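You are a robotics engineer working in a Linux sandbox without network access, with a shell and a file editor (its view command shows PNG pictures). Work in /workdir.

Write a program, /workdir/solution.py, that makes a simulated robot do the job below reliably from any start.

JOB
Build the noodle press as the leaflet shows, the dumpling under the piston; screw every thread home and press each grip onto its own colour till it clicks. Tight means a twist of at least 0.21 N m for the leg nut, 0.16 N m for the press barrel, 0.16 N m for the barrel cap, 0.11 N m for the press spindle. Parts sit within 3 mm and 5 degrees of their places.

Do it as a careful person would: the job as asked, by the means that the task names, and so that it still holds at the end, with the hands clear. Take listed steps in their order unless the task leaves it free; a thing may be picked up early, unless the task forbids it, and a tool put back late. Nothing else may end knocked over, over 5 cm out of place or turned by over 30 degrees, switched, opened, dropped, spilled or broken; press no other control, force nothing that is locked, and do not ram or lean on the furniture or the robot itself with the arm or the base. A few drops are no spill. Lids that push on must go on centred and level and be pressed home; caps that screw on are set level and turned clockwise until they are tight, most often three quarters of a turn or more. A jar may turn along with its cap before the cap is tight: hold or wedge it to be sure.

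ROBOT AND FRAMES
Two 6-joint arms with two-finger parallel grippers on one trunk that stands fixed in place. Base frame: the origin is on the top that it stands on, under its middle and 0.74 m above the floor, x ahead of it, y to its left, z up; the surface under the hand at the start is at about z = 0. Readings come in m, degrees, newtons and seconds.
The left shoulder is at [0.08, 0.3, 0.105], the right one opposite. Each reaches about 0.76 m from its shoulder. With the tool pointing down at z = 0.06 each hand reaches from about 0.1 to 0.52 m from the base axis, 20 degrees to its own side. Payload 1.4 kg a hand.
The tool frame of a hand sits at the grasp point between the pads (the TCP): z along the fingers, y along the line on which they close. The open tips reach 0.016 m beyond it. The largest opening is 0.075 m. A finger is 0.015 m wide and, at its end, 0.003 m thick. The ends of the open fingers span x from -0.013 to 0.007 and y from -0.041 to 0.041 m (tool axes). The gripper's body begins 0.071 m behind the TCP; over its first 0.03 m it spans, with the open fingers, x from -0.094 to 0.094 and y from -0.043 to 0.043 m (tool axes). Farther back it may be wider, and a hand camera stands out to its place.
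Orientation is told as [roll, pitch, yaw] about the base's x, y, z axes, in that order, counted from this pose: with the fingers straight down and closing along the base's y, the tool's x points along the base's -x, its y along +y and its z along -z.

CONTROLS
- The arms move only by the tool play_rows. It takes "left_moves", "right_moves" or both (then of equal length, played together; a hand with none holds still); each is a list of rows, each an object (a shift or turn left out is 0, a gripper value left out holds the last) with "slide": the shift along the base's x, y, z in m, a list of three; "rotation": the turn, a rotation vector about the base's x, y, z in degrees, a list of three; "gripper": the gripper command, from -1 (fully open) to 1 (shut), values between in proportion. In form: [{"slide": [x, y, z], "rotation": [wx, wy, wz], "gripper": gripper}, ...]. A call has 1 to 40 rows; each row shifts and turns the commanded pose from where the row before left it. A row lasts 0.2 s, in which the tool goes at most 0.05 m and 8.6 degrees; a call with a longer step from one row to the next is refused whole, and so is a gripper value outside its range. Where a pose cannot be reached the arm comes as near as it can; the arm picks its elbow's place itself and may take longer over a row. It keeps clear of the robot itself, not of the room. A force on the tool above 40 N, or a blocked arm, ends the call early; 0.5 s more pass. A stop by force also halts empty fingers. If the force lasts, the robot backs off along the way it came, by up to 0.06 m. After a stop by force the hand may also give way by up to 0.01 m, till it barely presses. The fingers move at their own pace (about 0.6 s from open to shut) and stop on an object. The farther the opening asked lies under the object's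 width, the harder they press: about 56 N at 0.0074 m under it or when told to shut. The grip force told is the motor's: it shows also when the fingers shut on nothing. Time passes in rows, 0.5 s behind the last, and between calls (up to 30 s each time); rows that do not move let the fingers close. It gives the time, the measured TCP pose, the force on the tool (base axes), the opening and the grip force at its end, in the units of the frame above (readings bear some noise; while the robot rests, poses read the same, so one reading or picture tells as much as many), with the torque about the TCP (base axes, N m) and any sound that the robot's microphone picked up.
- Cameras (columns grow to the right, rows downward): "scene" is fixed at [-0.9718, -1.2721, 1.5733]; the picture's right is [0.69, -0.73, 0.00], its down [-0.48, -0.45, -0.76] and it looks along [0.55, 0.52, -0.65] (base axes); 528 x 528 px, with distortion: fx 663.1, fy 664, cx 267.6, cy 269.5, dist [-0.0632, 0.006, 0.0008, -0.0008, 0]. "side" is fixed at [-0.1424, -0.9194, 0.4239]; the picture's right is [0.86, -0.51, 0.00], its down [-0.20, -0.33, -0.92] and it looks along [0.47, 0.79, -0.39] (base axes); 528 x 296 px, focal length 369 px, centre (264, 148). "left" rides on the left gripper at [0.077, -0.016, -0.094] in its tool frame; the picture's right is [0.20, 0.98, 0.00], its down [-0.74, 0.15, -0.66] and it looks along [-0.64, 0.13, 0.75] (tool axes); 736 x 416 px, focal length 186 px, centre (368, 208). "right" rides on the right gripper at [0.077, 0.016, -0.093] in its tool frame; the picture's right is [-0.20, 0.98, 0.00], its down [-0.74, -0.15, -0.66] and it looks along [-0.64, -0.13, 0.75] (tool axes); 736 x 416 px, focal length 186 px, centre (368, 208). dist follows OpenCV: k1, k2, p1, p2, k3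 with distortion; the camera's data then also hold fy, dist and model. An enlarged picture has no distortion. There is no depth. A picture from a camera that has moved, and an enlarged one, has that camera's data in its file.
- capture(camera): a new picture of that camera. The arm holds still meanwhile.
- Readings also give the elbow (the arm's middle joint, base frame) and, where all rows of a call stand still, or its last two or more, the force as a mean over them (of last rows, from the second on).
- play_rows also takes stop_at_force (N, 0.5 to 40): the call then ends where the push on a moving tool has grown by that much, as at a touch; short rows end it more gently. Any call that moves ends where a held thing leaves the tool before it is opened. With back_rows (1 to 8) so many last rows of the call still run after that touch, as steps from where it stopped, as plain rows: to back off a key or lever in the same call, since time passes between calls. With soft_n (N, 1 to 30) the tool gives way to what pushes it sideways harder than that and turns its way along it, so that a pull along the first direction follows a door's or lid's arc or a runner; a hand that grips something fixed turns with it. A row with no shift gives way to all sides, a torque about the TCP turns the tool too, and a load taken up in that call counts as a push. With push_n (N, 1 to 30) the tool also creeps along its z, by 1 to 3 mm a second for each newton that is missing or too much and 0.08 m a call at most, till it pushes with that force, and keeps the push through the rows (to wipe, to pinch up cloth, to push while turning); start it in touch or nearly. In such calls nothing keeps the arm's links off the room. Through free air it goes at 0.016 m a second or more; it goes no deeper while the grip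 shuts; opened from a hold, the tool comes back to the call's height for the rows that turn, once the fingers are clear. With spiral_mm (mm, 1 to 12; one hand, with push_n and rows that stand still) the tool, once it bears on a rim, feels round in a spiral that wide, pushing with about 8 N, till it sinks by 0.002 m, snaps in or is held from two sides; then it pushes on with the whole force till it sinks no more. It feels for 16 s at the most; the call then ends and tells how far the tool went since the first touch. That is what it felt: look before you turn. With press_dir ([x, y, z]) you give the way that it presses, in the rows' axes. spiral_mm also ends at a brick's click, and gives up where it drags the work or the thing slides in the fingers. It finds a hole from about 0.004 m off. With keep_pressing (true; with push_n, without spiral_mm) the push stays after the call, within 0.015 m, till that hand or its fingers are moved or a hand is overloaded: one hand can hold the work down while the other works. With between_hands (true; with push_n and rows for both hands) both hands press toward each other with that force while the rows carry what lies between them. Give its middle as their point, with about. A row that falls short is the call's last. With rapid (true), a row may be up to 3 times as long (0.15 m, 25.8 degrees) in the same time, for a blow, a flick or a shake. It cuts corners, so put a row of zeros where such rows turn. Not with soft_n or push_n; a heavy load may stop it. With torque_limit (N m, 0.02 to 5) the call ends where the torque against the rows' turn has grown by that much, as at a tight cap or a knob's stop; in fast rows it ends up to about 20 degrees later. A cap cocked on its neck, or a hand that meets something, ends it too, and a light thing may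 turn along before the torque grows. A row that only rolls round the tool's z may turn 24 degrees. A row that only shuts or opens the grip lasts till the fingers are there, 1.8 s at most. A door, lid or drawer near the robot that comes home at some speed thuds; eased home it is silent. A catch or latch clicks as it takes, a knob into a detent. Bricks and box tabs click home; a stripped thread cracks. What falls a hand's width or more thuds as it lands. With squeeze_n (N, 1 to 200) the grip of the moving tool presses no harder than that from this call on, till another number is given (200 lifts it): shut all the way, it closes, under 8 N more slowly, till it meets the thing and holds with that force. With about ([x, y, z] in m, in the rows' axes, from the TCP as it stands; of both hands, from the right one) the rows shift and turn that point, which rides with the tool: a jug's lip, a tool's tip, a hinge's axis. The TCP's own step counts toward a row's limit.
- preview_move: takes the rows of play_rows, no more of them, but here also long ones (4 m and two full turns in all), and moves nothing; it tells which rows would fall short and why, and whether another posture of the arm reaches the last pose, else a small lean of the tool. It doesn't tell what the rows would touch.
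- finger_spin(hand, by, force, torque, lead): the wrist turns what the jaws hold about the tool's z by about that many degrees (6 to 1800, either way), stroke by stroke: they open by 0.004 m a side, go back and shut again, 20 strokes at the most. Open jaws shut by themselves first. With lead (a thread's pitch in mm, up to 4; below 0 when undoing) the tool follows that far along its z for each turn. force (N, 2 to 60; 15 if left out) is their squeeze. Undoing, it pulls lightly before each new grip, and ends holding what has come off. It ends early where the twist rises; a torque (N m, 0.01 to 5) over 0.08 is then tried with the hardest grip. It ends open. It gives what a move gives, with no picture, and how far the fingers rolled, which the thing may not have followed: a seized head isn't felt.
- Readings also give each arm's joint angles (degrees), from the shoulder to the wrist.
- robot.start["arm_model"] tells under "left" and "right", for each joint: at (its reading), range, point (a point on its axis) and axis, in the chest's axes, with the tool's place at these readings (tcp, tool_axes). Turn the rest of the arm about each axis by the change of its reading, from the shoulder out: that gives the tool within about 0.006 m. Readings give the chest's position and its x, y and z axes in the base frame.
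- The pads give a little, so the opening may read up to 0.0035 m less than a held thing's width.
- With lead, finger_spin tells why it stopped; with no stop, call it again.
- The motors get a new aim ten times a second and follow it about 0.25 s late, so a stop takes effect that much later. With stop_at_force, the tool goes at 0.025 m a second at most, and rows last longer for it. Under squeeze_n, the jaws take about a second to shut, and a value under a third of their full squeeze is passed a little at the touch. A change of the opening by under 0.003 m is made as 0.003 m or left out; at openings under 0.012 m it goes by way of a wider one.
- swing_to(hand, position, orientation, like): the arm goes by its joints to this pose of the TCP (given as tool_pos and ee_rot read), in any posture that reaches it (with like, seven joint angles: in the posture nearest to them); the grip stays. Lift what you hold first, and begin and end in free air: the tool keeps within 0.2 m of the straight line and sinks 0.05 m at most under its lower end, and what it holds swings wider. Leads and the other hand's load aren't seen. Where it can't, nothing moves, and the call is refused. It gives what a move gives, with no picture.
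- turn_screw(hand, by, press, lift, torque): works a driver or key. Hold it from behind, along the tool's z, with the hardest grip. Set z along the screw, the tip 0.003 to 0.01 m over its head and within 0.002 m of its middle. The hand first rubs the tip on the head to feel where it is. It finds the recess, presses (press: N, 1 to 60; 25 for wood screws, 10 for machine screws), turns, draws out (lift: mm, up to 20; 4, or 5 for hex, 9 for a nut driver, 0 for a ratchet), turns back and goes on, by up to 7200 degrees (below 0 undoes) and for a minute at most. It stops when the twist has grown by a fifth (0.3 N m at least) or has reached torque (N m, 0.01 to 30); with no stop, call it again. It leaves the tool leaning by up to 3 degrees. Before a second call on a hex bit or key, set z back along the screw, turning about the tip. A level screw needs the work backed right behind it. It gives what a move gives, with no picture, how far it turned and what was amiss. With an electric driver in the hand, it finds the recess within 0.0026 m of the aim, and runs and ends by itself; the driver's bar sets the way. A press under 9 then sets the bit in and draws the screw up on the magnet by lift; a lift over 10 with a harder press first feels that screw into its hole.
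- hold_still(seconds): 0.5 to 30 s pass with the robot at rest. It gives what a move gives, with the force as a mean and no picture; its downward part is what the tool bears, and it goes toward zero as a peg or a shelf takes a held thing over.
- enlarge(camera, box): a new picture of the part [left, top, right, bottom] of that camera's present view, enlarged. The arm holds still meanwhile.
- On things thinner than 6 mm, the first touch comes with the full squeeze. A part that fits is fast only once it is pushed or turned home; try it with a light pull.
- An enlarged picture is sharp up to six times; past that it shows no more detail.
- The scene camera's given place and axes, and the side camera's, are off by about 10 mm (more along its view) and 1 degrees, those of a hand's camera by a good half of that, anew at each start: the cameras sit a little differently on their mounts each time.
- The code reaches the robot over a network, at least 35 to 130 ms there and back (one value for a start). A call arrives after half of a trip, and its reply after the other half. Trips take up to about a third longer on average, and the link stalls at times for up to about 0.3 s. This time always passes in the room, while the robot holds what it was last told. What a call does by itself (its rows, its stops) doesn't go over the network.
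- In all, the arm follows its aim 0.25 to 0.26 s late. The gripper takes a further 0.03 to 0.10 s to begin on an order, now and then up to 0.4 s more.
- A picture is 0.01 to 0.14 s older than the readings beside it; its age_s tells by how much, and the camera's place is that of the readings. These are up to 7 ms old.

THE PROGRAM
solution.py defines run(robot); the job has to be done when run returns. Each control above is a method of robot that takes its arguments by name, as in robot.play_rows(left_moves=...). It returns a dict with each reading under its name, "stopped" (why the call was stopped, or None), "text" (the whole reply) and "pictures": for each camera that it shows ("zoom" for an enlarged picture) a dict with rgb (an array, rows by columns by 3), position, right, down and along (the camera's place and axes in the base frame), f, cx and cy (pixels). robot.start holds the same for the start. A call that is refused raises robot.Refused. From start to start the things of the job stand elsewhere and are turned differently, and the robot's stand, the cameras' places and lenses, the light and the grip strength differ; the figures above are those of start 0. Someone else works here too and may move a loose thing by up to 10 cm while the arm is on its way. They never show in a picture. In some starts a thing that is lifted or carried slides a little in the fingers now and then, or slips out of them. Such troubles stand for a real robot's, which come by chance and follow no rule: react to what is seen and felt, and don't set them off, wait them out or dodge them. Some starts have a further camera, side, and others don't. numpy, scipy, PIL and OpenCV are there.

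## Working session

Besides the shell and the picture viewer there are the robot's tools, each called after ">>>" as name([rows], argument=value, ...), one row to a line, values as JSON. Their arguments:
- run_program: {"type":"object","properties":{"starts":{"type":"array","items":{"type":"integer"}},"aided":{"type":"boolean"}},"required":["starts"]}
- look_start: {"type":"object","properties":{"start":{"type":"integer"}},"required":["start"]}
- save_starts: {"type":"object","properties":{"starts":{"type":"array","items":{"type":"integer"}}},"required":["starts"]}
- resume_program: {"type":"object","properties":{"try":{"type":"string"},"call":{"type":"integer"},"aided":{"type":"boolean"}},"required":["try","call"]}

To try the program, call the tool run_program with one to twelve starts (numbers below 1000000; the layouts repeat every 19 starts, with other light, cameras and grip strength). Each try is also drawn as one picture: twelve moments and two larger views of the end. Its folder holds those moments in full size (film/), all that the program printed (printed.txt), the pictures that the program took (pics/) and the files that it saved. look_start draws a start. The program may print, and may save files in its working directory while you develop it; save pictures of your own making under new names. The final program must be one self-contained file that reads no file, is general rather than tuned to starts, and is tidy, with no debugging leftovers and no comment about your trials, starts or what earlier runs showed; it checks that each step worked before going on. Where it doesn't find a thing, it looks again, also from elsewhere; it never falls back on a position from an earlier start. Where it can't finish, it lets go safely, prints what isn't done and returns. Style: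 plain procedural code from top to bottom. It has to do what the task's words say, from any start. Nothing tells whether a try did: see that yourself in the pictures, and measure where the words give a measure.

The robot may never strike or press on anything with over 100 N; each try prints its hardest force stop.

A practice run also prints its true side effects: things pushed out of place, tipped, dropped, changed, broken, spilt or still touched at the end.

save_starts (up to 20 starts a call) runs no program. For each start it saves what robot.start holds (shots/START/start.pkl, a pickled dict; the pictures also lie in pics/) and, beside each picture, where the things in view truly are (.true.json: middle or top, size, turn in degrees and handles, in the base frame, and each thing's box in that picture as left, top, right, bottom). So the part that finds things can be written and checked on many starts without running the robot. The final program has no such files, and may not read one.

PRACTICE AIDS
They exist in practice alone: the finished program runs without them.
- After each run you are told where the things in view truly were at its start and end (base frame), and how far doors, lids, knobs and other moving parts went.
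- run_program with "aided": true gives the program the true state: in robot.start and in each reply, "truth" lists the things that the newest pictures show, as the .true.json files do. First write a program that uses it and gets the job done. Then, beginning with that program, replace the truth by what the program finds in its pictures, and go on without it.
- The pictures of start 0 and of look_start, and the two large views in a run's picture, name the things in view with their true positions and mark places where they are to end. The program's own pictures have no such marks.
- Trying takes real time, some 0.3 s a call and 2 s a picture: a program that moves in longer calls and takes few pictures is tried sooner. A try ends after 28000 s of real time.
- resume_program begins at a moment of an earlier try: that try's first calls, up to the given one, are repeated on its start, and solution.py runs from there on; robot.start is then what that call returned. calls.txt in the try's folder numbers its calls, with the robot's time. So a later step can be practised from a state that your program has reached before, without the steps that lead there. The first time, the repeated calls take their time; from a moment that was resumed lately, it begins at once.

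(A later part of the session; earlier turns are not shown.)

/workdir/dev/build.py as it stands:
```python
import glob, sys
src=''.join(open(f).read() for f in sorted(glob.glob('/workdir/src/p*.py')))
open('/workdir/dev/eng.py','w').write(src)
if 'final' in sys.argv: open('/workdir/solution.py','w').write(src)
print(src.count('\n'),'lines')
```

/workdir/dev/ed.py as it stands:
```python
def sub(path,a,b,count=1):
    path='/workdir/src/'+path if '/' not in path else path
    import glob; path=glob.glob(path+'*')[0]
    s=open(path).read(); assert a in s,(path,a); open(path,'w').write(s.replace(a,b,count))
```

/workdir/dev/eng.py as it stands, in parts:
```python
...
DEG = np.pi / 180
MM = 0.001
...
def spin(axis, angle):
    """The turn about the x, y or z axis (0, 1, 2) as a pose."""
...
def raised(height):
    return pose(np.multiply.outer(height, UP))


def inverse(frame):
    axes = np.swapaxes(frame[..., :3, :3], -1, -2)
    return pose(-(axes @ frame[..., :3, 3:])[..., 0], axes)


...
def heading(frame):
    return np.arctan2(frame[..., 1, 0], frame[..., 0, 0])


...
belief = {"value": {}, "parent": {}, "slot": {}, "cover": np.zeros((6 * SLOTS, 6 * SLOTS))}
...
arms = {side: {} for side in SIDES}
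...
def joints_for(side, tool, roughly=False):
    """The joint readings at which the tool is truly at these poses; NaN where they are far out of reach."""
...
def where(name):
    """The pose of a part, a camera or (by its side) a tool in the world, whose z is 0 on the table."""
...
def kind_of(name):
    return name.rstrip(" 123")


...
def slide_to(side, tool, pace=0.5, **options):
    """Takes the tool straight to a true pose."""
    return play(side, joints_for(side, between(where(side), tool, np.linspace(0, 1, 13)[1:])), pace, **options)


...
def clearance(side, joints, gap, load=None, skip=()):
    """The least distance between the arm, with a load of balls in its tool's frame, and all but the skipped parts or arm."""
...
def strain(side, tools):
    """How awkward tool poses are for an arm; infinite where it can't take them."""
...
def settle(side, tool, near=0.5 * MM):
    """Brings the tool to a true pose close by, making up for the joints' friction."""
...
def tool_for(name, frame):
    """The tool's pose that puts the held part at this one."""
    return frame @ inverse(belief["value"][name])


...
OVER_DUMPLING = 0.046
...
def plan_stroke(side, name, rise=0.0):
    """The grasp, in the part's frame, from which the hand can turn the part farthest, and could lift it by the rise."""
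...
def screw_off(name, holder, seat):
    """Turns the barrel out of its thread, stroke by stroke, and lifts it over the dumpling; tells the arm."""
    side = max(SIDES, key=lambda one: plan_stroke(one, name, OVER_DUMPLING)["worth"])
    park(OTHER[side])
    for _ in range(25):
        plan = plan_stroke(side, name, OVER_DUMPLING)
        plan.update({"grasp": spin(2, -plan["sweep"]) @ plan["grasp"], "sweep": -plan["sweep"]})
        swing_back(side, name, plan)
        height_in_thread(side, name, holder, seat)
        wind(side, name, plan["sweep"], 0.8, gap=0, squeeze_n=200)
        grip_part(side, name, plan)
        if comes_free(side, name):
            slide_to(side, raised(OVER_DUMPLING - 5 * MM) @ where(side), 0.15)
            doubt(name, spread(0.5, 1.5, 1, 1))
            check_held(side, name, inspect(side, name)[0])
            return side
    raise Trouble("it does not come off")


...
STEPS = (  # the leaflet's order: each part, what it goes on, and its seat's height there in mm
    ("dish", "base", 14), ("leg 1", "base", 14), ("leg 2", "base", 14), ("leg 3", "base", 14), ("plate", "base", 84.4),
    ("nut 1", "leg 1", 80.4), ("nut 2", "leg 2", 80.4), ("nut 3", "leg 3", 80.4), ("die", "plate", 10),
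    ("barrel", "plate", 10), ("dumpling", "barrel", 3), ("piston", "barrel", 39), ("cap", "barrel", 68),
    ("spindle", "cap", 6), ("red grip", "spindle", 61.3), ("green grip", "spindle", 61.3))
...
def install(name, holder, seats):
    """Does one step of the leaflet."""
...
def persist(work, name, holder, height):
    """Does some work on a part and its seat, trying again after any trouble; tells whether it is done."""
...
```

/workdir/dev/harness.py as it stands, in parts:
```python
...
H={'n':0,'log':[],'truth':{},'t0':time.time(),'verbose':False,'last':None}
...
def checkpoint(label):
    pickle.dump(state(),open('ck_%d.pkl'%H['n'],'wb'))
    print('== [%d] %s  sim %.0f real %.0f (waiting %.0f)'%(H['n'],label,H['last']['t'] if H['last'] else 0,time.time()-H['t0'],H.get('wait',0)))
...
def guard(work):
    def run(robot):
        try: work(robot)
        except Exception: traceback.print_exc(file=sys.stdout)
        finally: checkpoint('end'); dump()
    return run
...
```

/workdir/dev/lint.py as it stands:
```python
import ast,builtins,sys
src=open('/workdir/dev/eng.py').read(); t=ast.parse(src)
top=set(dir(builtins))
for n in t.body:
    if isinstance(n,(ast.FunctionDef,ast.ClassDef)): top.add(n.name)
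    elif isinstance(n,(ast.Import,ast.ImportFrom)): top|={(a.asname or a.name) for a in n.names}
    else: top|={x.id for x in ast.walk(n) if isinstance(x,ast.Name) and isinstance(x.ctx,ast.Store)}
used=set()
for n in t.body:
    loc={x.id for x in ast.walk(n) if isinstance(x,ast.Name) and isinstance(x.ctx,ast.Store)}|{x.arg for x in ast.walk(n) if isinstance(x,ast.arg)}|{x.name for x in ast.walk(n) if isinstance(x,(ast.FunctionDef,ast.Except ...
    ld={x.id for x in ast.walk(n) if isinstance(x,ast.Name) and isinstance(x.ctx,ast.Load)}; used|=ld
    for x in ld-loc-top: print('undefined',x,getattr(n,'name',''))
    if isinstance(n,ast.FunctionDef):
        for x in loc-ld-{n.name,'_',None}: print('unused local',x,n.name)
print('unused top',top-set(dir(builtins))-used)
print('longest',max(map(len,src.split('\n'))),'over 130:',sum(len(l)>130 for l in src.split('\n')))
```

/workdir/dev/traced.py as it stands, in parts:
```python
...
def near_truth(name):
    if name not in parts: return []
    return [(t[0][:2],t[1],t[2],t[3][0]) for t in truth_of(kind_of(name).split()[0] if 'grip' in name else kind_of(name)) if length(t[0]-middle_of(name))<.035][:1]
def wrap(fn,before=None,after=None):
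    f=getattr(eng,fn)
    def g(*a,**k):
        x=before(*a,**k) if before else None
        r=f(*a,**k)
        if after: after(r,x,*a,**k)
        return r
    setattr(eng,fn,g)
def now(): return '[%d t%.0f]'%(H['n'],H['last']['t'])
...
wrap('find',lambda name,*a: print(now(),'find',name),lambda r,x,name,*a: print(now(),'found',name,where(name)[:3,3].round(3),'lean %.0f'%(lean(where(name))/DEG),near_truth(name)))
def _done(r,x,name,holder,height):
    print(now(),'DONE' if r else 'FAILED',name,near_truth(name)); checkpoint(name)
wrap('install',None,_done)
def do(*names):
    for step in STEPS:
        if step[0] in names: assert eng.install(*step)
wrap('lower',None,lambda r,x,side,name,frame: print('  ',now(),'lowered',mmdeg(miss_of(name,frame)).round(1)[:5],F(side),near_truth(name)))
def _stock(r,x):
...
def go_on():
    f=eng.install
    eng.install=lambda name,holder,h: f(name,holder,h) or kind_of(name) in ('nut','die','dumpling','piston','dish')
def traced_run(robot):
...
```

```bash
cd /workdir && PYTHONPATH=dev python - <<'E'
from ed import sub
sub('p9','''        plan = plan_stroke(side, name, OVER_DUMPLING)
        plan.update(''','''        plan = plan_stroke(side, name, OVER_DUMPLING)
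        if plan["worth"] < 5 * DEG:
            break
        plan.update(''')
sub('/workdir/dev/traced.py','''def _done(r,x,name,holder,height):
    print(now(),'DONE' if r else 'FAILED',name,near_truth(name)); checkpoint(name)
wrap('install',None,_done)
def do(*names):
    for step in STEPS:
        if step[0] in names: assert eng.install(*step)
''','''def _done(r,x,work,name,holder,height):
    print(now(),'DONE' if r else 'FAILED',name,'REMOVED' if work is eng.remove else '',near_truth(name)); checkpoint(name)
wrap('persist',None,_done)
def do(*names):
    for step in STEPS:
        if step[0] in names: assert eng.persist(eng.install,*step)
_ins=eng.inspect
def _inspect(side,*names,**k):
    r=_ins(side,*names,**k)
    if names[-1]=='dumpling' and len(names)==2 and belief['parent']['dumpling']=='barrel': print('  ',now(),'dumpling match %.2f'%r[1],(belief['value']['dumpling'][:3,3]/MM).round(1))
    return r
eng.inspect=_inspect
def _askew(r,x,*a):
    t={t['name']:t for t in H['truth']}; d=[v for k,v in t.items() if 'dumpling' in k]; b=[v for k,v in t.items() if k=='press barrel']
    print(now(),'ASKEW' if r else 'lies true',(belief['value']['dumpling'][:2,3]/MM).round(1),'truth',(np.subtract(d[0]['centre'],b[0]['centre'])/MM).round(1) if d and b else None,d[0]['tilt'] if d else None)
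wrap('lies_askew',None,_askew)
''')
sub('/workdir/dev/traced.py','''    f=eng.install
    eng.install=lambda name,holder,h: f(name,holder,h) or kind_of(name) in ('nut','die','dumpling','piston','dish')''','''    f=eng.persist
    eng.persist=lambda w,name,holder,h: f(w,name,holder,h) or kind_of(name) in ('nut','die','dumpling','piston','dish')''')
E
python dev/build.py && python dev/lint.py
cat > dev/exp_redo.py <<'E'
import sys; sys.path.insert(0,'/workdir/dev')
from traced import *
import contextlib
def run(robot):
    eng.ATTEMPTS=6
    drops=[0]; _lg=eng.let_go; _as=eng.lies_askew
    def let_go(side,name,holder):
        if name=='dumpling' and holder=='barrel':
            drops[0]+=1
            if drops[0]==2:
                c=raised(18*MM)
                for tilt in (55,45,35,25):
                    fr=where('barrel')@raised(76*MM)@c@spin(2,np.arange(0,360,15)*DEG)@spin(1,tilt*DEG)@spin(2,-np.arange(0,360,15)*DEG)@inverse(c)@spin(2,heading(inverse(where('barrel'))@where(name)))@(np.eye(4))
                    tools=tool_for(name,fr); cost=strain(side,tools)+9*(clearance(side,joints_for(side,tools),arms[side]['gap']+.006)<.002)
                    if cost.min()<9: break
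                print('TUMBLE',tilt,cost.min())
                slide_to(side,raised(.02)@where(side),.3); slide_to(side,tools[cost.argmin()],.3); settle(side,tools[cost.argmin()])
        return _lg(side,name,holder)
    eng.let_go=let_go
    eng.lies_askew=lambda *a: _as(*a) or drops[0]==1
    with open('trace.txt','w',buffering=1) as f, contextlib.redirect_stdout(f):
        guard(whole)(robot)
    L=open('trace.txt').read().split('\n')
    keep=[l[:130] for l in L if l and not l.startswith((' ','==','[')) or 'FAILED' in l or 'ASKEW' in l or 'lies true' in l]
    print('\n'.join(keep[-25:]))
E
cp dev/exp_redo.py solution.py
```

```text
2806 lines
unused top {'run'}
longest 148 over 130: 10
```

>>> run_program(starts=[4,6,7,0,10,17], aided=true)

```text
start 4: the program ran to its end; ended at 2669 s after 1837 calls; force stops 2, the hardest at 46 N; side effects: none; picture: runs/104_start4/film.png
truly, at the start (base frame, m): press base middle [0.341, -0.137, 0.018], turned -85.0 degrees; noodle dish middle [0.337, 0.381, 0.014], turned 35.0 degrees; press leg middle [0.43, -0.305, 0.054], turned -94.0 degrees; press leg middle [0.427, -0.355, 0.054], turned -94.0 degrees; press leg middle [0.424, -0.405, 0.054], turned -94.0 degrees; press top plate middle [0.286, 0.081, 0.009], turned 95.0 degrees; noodle die middle [0.176, -0.429, 0.008], turned -28.0 degrees; rice dumpling middle [0.55, 0.286, 0.018], turned -144.0 degrees; press piston middle [0.167, -0.337, 0.015], turned -21.0 degrees; leg nut middle [0.165, -0.158, 0.007], turned -106.0 degrees; leg nut middle [0.155, -0.544, 0.007], turned 112.0 degrees; leg nut middle [0.244, -0.34, 0.007], turned -13.0 degrees; press barrel middle [0.564, 0.189, 0.039], turned 46.0 degrees; barrel cap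 middle [0.311, -0.65, 0.014], turned -116.0 degrees; press spindle middle [0.42, -0.465, 0.046], turned -4.0 degrees; red spindle grip middle [0.526, -0.526, 0.011], turned -40.0 degrees
truly, at the end (base frame, m): press base middle [0.341, -0.137, 0.018], turned -85.0 degrees; noodle dish middle [0.341, -0.138, 0.028], turned -13.0 degrees; press leg middle [0.295, -0.072, 0.062], turned -57.0 degrees; press leg middle [0.308, -0.21, 0.062], turned -117.0 degrees; press leg middle [0.421, -0.13, 0.062], turned -87.0 degrees; press top plate middle [0.329, -0.121, 0.092], turned 35.0 degrees; rice dumpling middle [0.341, -0.138, 0.115], turned 75.0 degrees; press piston middle [0.341, -0.138, 0.148], turned -27.0 degrees; leg nut middle [0.308, -0.21, 0.101], turned 165.0 degrees; leg nut middle [0.421, -0.13, 0.101], turned -159.0 degrees; leg nut middle [0.295, -0.072, 0.101], turned 70.0 degrees; press barrel middle [0.341, -0.137, 0.133], turned -79.0 degrees; barrel cap middle [0.341, -0.137, 0.176], turned -8.0 degrees; press spindle middle [0.43, -0.455, 0.046], turned -30.0 degrees; red spindle grip middle [0.526, -0.526, 0.011], turned -40.0 degrees; green spindle grip middle [0.332, -0.437, 0.011], turned 151.0 degrees
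leg 3: it slipped out of the hand
die: it is no longer where it was
[767 t1166] lies true [-1.6  0.5] truth [  0.   2. -18.] 0
dumpling: it has landed askew
TUMBLE 55 0.19099497607495491
[993 t1547] ASKEW [-0.  0.] truth [  0.   0. -13.] 56
dumpling: it has landed askew
dumpling: it is no longer where it was
dumpling: it is no longer where it was
dumpling: it is no longer where it was
barrel: the hand met something
barrel: the hand met something
[1493 t2206] lies true [1.  0.3] truth [  0.  -1. -18.] 0
spindle: it is no longer where it was
spindle: what was taken for it is something else
spindle: what was taken for it is something else
spindle: what was taken for it is something else
spindle: what was taken for it is something else
spindle: what was taken for it is something else
[1836 t2665] FAILED spindle  []
Not done: spindle, red grip, green grip

start 6: the program ran to its end; ended at 5030 s after 3211 calls; force stops 1, the hardest at 40 N; side effects: none; picture: runs/104_start6/film.png
truly, at the start (base frame, m): press base middle [0.292, 0.064, 0.018], turned -2.0 degrees; noodle dish middle [0.272, 0.449, 0.014], turned 176.0 degrees; press leg middle [0.485, -0.113, 0.054], turned -95.0 degrees; press leg middle [0.481, -0.163, 0.054], turned -95.0 degrees; press leg middle [0.477, -0.213, 0.054], turned -95.0 degrees; press top plate middle [0.338, 0.281, 0.009], turned -90.0 degrees; noodle die middle [0.218, -0.394, 0.008], turned -174.0 degrees; rice dumpling middle [0.479, 0.143, 0.018], turned 88.0 degrees; press piston middle [0.188, -0.164, 0.015], turned 31.0 degrees; leg nut middle [0.379, -0.349, 0.007], turned 6.0 degrees; leg nut middle [0.496, 0.055, 0.007], turned -172.0 degrees; leg nut middle [0.298, -0.245, 0.007], turned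 -127.0 degrees; press barrel middle [0.419, 0.447, 0.039], turned -114.0 degrees; barrel cap middle [0.306, -0.13, 0.014], turned -172.0 degrees; press spindle middle [0.473, -0.273, 0.046], turned -5.0 degrees; red spindle grip middle [0.081, -0.149, 0.011], turned -158.0 degrees
truly, at the end (base frame, m): press base middle [0.294, 0.064, 0.018], turned -2.0 degrees; noodle dish middle [0.295, 0.064, 0.028], turned 87.0 degrees; press leg middle [0.223, 0.026, 0.062], turned -64.0 degrees; press leg middle [0.362, 0.022, 0.062], turned -34.0 degrees; press leg middle [0.296, 0.144, 0.062], turned 88.0 degrees; press top plate middle [0.311, 0.054, 0.092], turned -121.0 degrees; noodle die middle [0.293, 0.064, 0.101], turned -8.0 degrees; rice dumpling middle [0.295, 0.063, 0.115], turned 165.0 degrees; press piston middle [0.294, 0.063, 0.148], turned 60.0 degrees; leg nut middle [0.296, 0.144, 0.101], turned 144.0 degrees; leg nut middle [0.223, 0.026, 0.101], turned 162.0 degrees; leg nut middle [0.362, 0.022, 0.101], turned -39.0 degrees; press barrel middle [0.294, 0.064, 0.133], turned 107.0 degrees; barrel cap middle [0.294, 0.064, 0.176], turned -121.0 degrees; press spindle middle [0.294, 0.064, 0.208], turned 66.0 degrees; red spindle grip middle [0.277, 0.026, 0.243], turned -122.0 degrees
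barrel: it does not sit in its thread
dumpling: it is no longer where it was
dumpling: it is no longer where it was
dumpling: it is no longer where it was
dumpling: the hand met something
dumpling: it is no longer where it was
dumpling: it is no longer where it was
[2225 t3419] FAILED dumpling REMOVED []
barrel: it is fast in its thread already
barrel: it is fast in its thread already
barrel: it is fast in its thread already
[2364 t3626] ASKEW [-1.7 -1.8] truth [  1.  -3. -18.] 0
dumpling: it has landed askew
barrel: it does not sit in its thread
dumpling: it is no longer where it was
dumpling: it is no longer where it was
dumpling: it is no longer where it was
dumpling: it is no longer where it was
dumpling: it is no longer where it was
dumpling: the fingers did not close on it
[2615 t4033] FAILED dumpling REMOVED [([0.296, 0.069], 160.0, 1, 0.097)]
dumpling: the fingers did not close on it
[2723 t4205] lies true [0.6 0.3] truth [  1.   0. -18.] 0
cap: it did not come tight
The press is built.

start 7: the program ran to its end; ended at 3015 s after 2486 calls; force stops 3, the hardest at 49 N; side effects: none; picture: runs/104_start7/film.png
truly, at the start (base frame, m): press base middle [0.319, 0.268, 0.018], turned -88.0 degrees; noodle dish middle [0.265, 0.692, 0.014], turned 65.0 degrees; press leg middle [0.465, 0.051, 0.054], turned -77.0 degrees; press leg middle [0.476, 0.002, 0.054], turned -77.0 degrees; press leg middle [0.487, -0.047, 0.054], turned -77.0 degrees; press top plate middle [0.327, 0.476, 0.009], turned -94.0 degrees; noodle die middle [0.495, 0.231, 0.008], turned -6.0 degrees; rice dumpling middle [0.422, 0.75, 0.018], turned 80.0 degrees; press piston middle [0.161, 0.238, 0.015], turned -66.0 degrees; leg nut middle [0.217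, 0.074, 0.007], turned -170.0 degrees; leg nut middle [0.178, 0.414, 0.007], turned 17.0 degrees; leg nut middle [0.077, -0.047, 0.007], turned 56.0 degrees; press barrel middle [0.538, 0.637, 0.039], turned -92.0 degrees; barrel cap middle [0.367, -0.011, 0.014], turned -23.0 degrees; press spindle middle [0.501, -0.105, 0.046], turned 13.0 degrees; red spindle grip middle [0.171, -0.228, 0.011], turned -138.0 degrees
truly, at the end (base frame, m): press base middle [0.19, 0.148, 0.018], turned -60.0 degrees; noodle dish middle [0.191, 0.149, 0.028], turned -20.0 degrees; press leg middle [0.259, 0.188, 0.062], turned -62.0 degrees; press leg middle [0.19, 0.068, 0.062], turned -1.0 degrees; press leg middle [0.121, 0.188, 0.062], turned 149.0 degrees; press top plate middle [0.207, 0.158, 0.092], turned -60.0 degrees; noodle die middle [0.189, 0.149, 0.101], turned -33.0 degrees; rice dumpling middle [0.318, 0.269, 0.017], turned -49.0 degrees; press piston middle [0.149, 0.274, 0.015], turned -53.0 degrees; leg nut middle [0.259, 0.188, 0.101], turned -97.0 degrees; leg nut middle [0.121, 0.188, 0.101], turned 50.0 degrees; leg nut middle [0.19, 0.068, 0.101], turned 134.0 degrees; press barrel middle [0.189, 0.148, 0.133], turned -77.0 degrees; barrel cap middle [0.367, -0.011, 0.014], turned -23.0 degrees; press spindle middle [0.501, -0.106, 0.046], turned 13.0 degrees; green spindle grip middle [0.092, 0.016, 0.01], turned 48.0 degrees
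dumpling: it is no longer where it was
dumpling: it is no longer where it was
dumpling: what was taken for it is something else
dumpling: it is no longer where it was
dumpling: its place can't be reached with this grasp
dumpling: its place can't be reached with this grasp
dumpling: its place can't be reached with this grasp
dumpling: it is no longer where it was
[1701 t2281] ASKEW [0. 0.] truth [ 134.  172. -116.] 180
dumpling: it has landed askew
barrel: it is not where it was put
barrel: it was not found
barrel: the hand met something
barrel: it was not found
barrel: it was not found
barrel: it was not found
[2035 t2638] FAILED barrel REMOVED []
barrel: it was not found
barrel: it was not found
barrel: the hand met something
barrel: the hand met something
barrel: it was not found
barrel: it was not found
[2485 t3004] FAILED barrel  []
Not done: barrel, dumpling, piston, cap, spindle, red grip, green grip

start 0: the program ran to its end; ended at 4187 s after 3301 calls; force stops 9, the hardest at 46 N; side effects: np barrel on the floor; picture: runs/104_start0/film.png
truly, at the start (base frame, m): press base middle [0.271, -0.11, 0.018], turned -90.0 degrees; noodle dish middle [0.197, 0.315, 0.014], turned 89.0 degrees; press leg middle [0.377, -0.289, 0.054], turned -90.0 degrees; press leg middle [0.377, -0.339, 0.054], turned -90.0 degrees; press leg middle [0.377, -0.389, 0.054], turned -90.0 degrees; press top plate middle [0.161, 0.113, 0.009], turned -107.0 degrees; noodle die middle [0.176, -0.401, 0.008], turned -166.0 degrees; rice dumpling middle [0.484, 0.149, 0.02], turned 95.0 degrees; press piston middle [0.246, -0.279, 0.015], turned -157.0 degrees; leg nut middle [0.416, -0.161, 0.007], turned 70.0 degrees; leg nut middle [0.004, -0.213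, 0.007], turned 132.0 degrees; leg nut middle [0.032, -0.11, 0.007], turned -141.0 degrees; press barrel middle [0.343, 0.299, 0.039], turned 100.0 degrees; barrel cap middle [0.2, -0.536, 0.014], turned -172.0 degrees; press spindle middle [0.377, -0.449, 0.046], turned 0.0 degrees; red spindle grip middle [0.272, -0.39, 0.011], turned -85.0 degrees
truly, at the end (base frame, m): press base middle [0.4, -0.086, 0.018], turned -73.0 degrees; noodle dish middle [0.401, -0.086, 0.028], turned 89.0 degrees; press leg middle [0.342, -0.031, 0.062], turned -45.0 degrees; press leg middle [0.382, -0.164, 0.062], turned -13.0 degrees; press leg middle [0.477, -0.063, 0.062], turned -75.0 degrees; press top plate middle [0.419, -0.08, 0.092], turned -73.0 degrees; noodle die middle [0.395, -0.089, 0.107], turned -3.0 degrees; rice dumpling middle [0.313, 0.132, 0.021], turned 127.0 degrees; press piston middle [0.246, -0.279, 0.015], turned -157.0 degrees; leg nut middle [0.477, -0.063, 0.101], turned 111.0 degrees; leg nut middle [0.342, -0.031, 0.101], turned 117.0 degrees; leg nut middle [0.382, -0.164, 0.101], turned -38.0 degrees; press barrel middle [0.022, 0.368, -0.707], turned 134.0 degrees; barrel cap middle [0.2, -0.536, 0.014], turned -172.0 degrees; press spindle middle [0.377, -0.449, 0.046], turned 0.0 degrees; red spindle grip middle [0.272, -0.39, 0.011], turned -85.0 degrees
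dumpling: it is no longer where it was
dumpling: the hand met something
dumpling: it is no longer where it was
dumpling: it is no longer where it was
dumpling: it is no longer where it was
dumpling: the hand met something
[2246 t3157] FAILED dumpling REMOVED [([0.295, -0.148], 6.0, 0, 0.097)]
barrel: the way to it is blocked
barrel: the hand met something
[2368 t3353] ASKEW [2.6 0.4] truth [ -4.   1. -18.] 0
dumpling: it has landed askew
barrel: it does not sit in its thread
dumpling: the fingers did not close on it
dumpling: it is no longer where it was
dumpling: it was not found
dumpling: what was taken for it is something else
dumpling: it was not found
barrel: it is no longer where it was
barrel: it was not found
barrel: it was not found
barrel: it was not found
barrel: it was not found
barrel: it was not found
[3300 t4175] FAILED barrel  []
Not done: barrel, dumpling, piston, cap, spindle, red grip, green grip

start 10: the program ran to its end; ended at 2772 s after 2053 calls; force stops 1, the hardest at 64 N; side effects: none; picture: runs/104_start10/film.png
truly, at the start (base frame, m): press base middle [0.337, 0.294, 0.018], turned -94.0 degrees; noodle dish middle [0.32, 0.724, 0.014], turned -78.0 degrees; press leg middle [0.444, 0.122, 0.054], turned -92.0 degrees; press leg middle [0.442, 0.072, 0.054], turned -92.0 degrees; press leg middle [0.44, 0.022, 0.054], turned -92.0 degrees; press top plate middle [0.264, 0.514, 0.009], turned -75.0 degrees; noodle die middle [0.235, 0.09, 0.008], turned 77.0 degrees; rice dumpling middle [0.425, 0.45, 0.018], turned 50.0 degrees; press piston middle [0.308, -0.237, 0.015], turned -94.0 degrees; leg nut middle [0.471, -0.103, 0.007], turned -20.0 degrees; leg nut middle [0.336, -0.137, 0.007], turned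 100.0 degrees; press barrel middle [0.452, 0.749, 0.039], turned 156.0 degrees; barrel cap middle [0.299, -0.06, 0.014], turned 97.0 degrees; press spindle middle [0.438, -0.038, 0.046], turned -2.0 degrees; red spindle grip middle [0.552, -0.008, 0.011], turned 152.0 degrees; green spindle grip middle [0.124, 0.006, 0.011], turned 46.0 degrees
truly, at the end (base frame, m): press base middle [0.337, 0.294, 0.018], turned -93.0 degrees; noodle dish middle [0.336, 0.297, 0.03], turned -147.0 degrees; press leg middle [0.229, 0.332, 0.048], turned -107.0 degrees; press leg middle [0.325, 0.233, 0.063], turned -167.0 degrees; press leg middle [0.362, 0.366, 0.063], turned -136.0 degrees; press top plate middle [0.307, 0.293, 0.089], turned -165.0 degrees; noodle die middle [0.3, 0.312, 0.097], turned 47.0 degrees; rice dumpling middle [0.297, 0.312, 0.11], turned 33.0 degrees; leg nut middle [0.321, 0.235, 0.101], turned 54.0 degrees; leg nut middle [0.358, 0.368, 0.101], turned 108.0 degrees; leg nut middle [0.224, 0.333, 0.087], turned 112.0 degrees; press barrel middle [0.297, 0.313, 0.128], turned 101.0 degrees; barrel cap middle [0.292, 0.315, 0.171], turned 133.0 degrees; press spindle middle [0.438, -0.002, 0.046], turned -3.0 degrees; red spindle grip middle [0.552, -0.008, 0.011], turned 152.0 degrees; green spindle grip middle [0.124, 0.006, 0.011], turned 46.0 degrees
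leg 1: it did not go in
nut 2: it is no longer where it was
[789 t1088] ASKEW [-0.9  3.3] truth [  1.   3. -18.] 0
dumpling: it has landed askew
TUMBLE 55 0.3189426952650509
[1001 t1435] ASKEW [-2.6  0. ] truth [ -1.   0. -13.] 63
dumpling: it has landed askew
barrel: the fingers did not close on it
dumpling: it is not where it was put
dumpling: it is no longer where it was
[1300 t1887] ASKEW [-2.4 -0.2] truth [  2.  -2. -18.] 180
dumpling: it has landed askew
[1499 t2207] lies true [-1.8  1.3] truth [  1.  -2. -18.] 180
cap: the hand met something
cap: it is not where it was put
cap: it was not found
cap: it was not found
cap: it was not found
cap: it was not found
[2052 t2760] FAILED cap  []
Not done: cap, spindle, red grip, green grip

start 17: the program ran to its end; ended at 4067 s after 2753 calls; force stops 0; side effects: none; picture: runs/104_start17/film.png
truly, at the start (base frame, m): press base middle [0.35, -0.228, 0.018], turned -88.0 degrees; noodle dish middle [0.269, 0.228, 0.014], turned 83.0 degrees; press leg middle [0.445, -0.425, 0.054], turned -90.0 degrees; press leg middle [0.445, -0.475, 0.054], turned -90.0 degrees; press leg middle [0.445, -0.525, 0.054], turned -90.0 degrees; press top plate middle [0.317, 0.017, 0.009], turned -4.0 degrees; noodle die middle [0.191, -0.39, 0.008], turned -3.0 degrees; rice dumpling middle [0.423, 0.222, 0.018], turned 117.0 degrees; press piston middle [0.197, -0.724, 0.015], turned 158.0 degrees; leg nut middle [0.382, -0.407, 0.007], turned -114.0 degrees; leg nut middle [0.583, -0.562, 0.007], turned -94.0 degrees; leg nut middle [0.085, -0.527, 0.007], turned 16.0 degrees; press barrel middle [0.54, 0.128, 0.039], turned 21.0 degrees; barrel cap middle [0.275, -0.559, 0.014], turned 166.0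 degrees; press spindle middle [0.445, -0.585, 0.046], turned 0.0 degrees; red spindle grip middle [0.312, -0.697, 0.011], turned 109.0 degrees
truly, at the end (base frame, m): press base middle [0.309, -0.247, 0.018], turned -47.0 degrees; noodle dish middle [0.308, -0.246, 0.028], turned 82.0 degrees; press leg middle [0.233, -0.223, 0.062], turned -19.0 degrees; press leg middle [0.328, -0.325, 0.062], turned -77.0 degrees; press leg middle [0.368, -0.192, 0.062], turned -47.0 degrees; press top plate middle [0.29, -0.241, 0.092], turned 73.0 degrees; noodle die middle [0.31, -0.248, 0.101], turned 140.0 degrees; rice dumpling middle [0.307, -0.25, 0.115], turned -44.0 degrees; press piston middle [0.31, -0.247, 0.148], turned -111.0 degrees; leg nut middle [0.233, -0.223, 0.101], turned -9.0 degrees; leg nut middle [0.328, -0.325, 0.101], turned -11.0 degrees; leg nut middle [0.368, -0.192, 0.101], turned 167.0 degrees; press barrel middle [0.309, -0.247, 0.133], turned -59.0 degrees; barrel cap middle [0.309, -0.247, 0.176], turned -99.0 degrees; press spindle middle [0.309, -0.247, 0.208], turned 24.0 degrees; red spindle grip middle [0.271, -0.264, 0.243], turned 171.0 degrees
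leg 1: it slipped out of the hand
plate: it slipped out of the hand
nut 1: it is no longer where it was
[796 t1186] lies true [-0.3  1.2] truth [  1.   1. -18.] 0
dumpling: it has landed askew
TUMBLE 55 0.2797124879891426
[1008 t1530] ASKEW [-0.7 -0.7] truth [ -1.   0. -15.] 94
dumpling: it has landed askew
barrel: the fingers did not close on it
dumpling: it is no longer where it was
dumpling: it is no longer where it was
dumpling: it is no longer where it was
dumpling: it slipped out of the hand
[1622 t2292] ASKEW [ 2.3 -0.8] truth [ -2.   1. -18.] 180
dumpling: it has landed askew
barrel: it does not sit in its thread
[1888 t2693] ASKEW [ 1.4 -2.1] truth [  2.   2. -18.] 180
dumpling: it has landed askew
[2102 t3032] ASKEW [-1.3 -3.1] truth [  4.   1. -18.] 180
dumpling: it has landed askew
[2308 t3358] ASKEW [2.3 2.8] truth [ -2.  -3. -18.] 180
The press is built.
```

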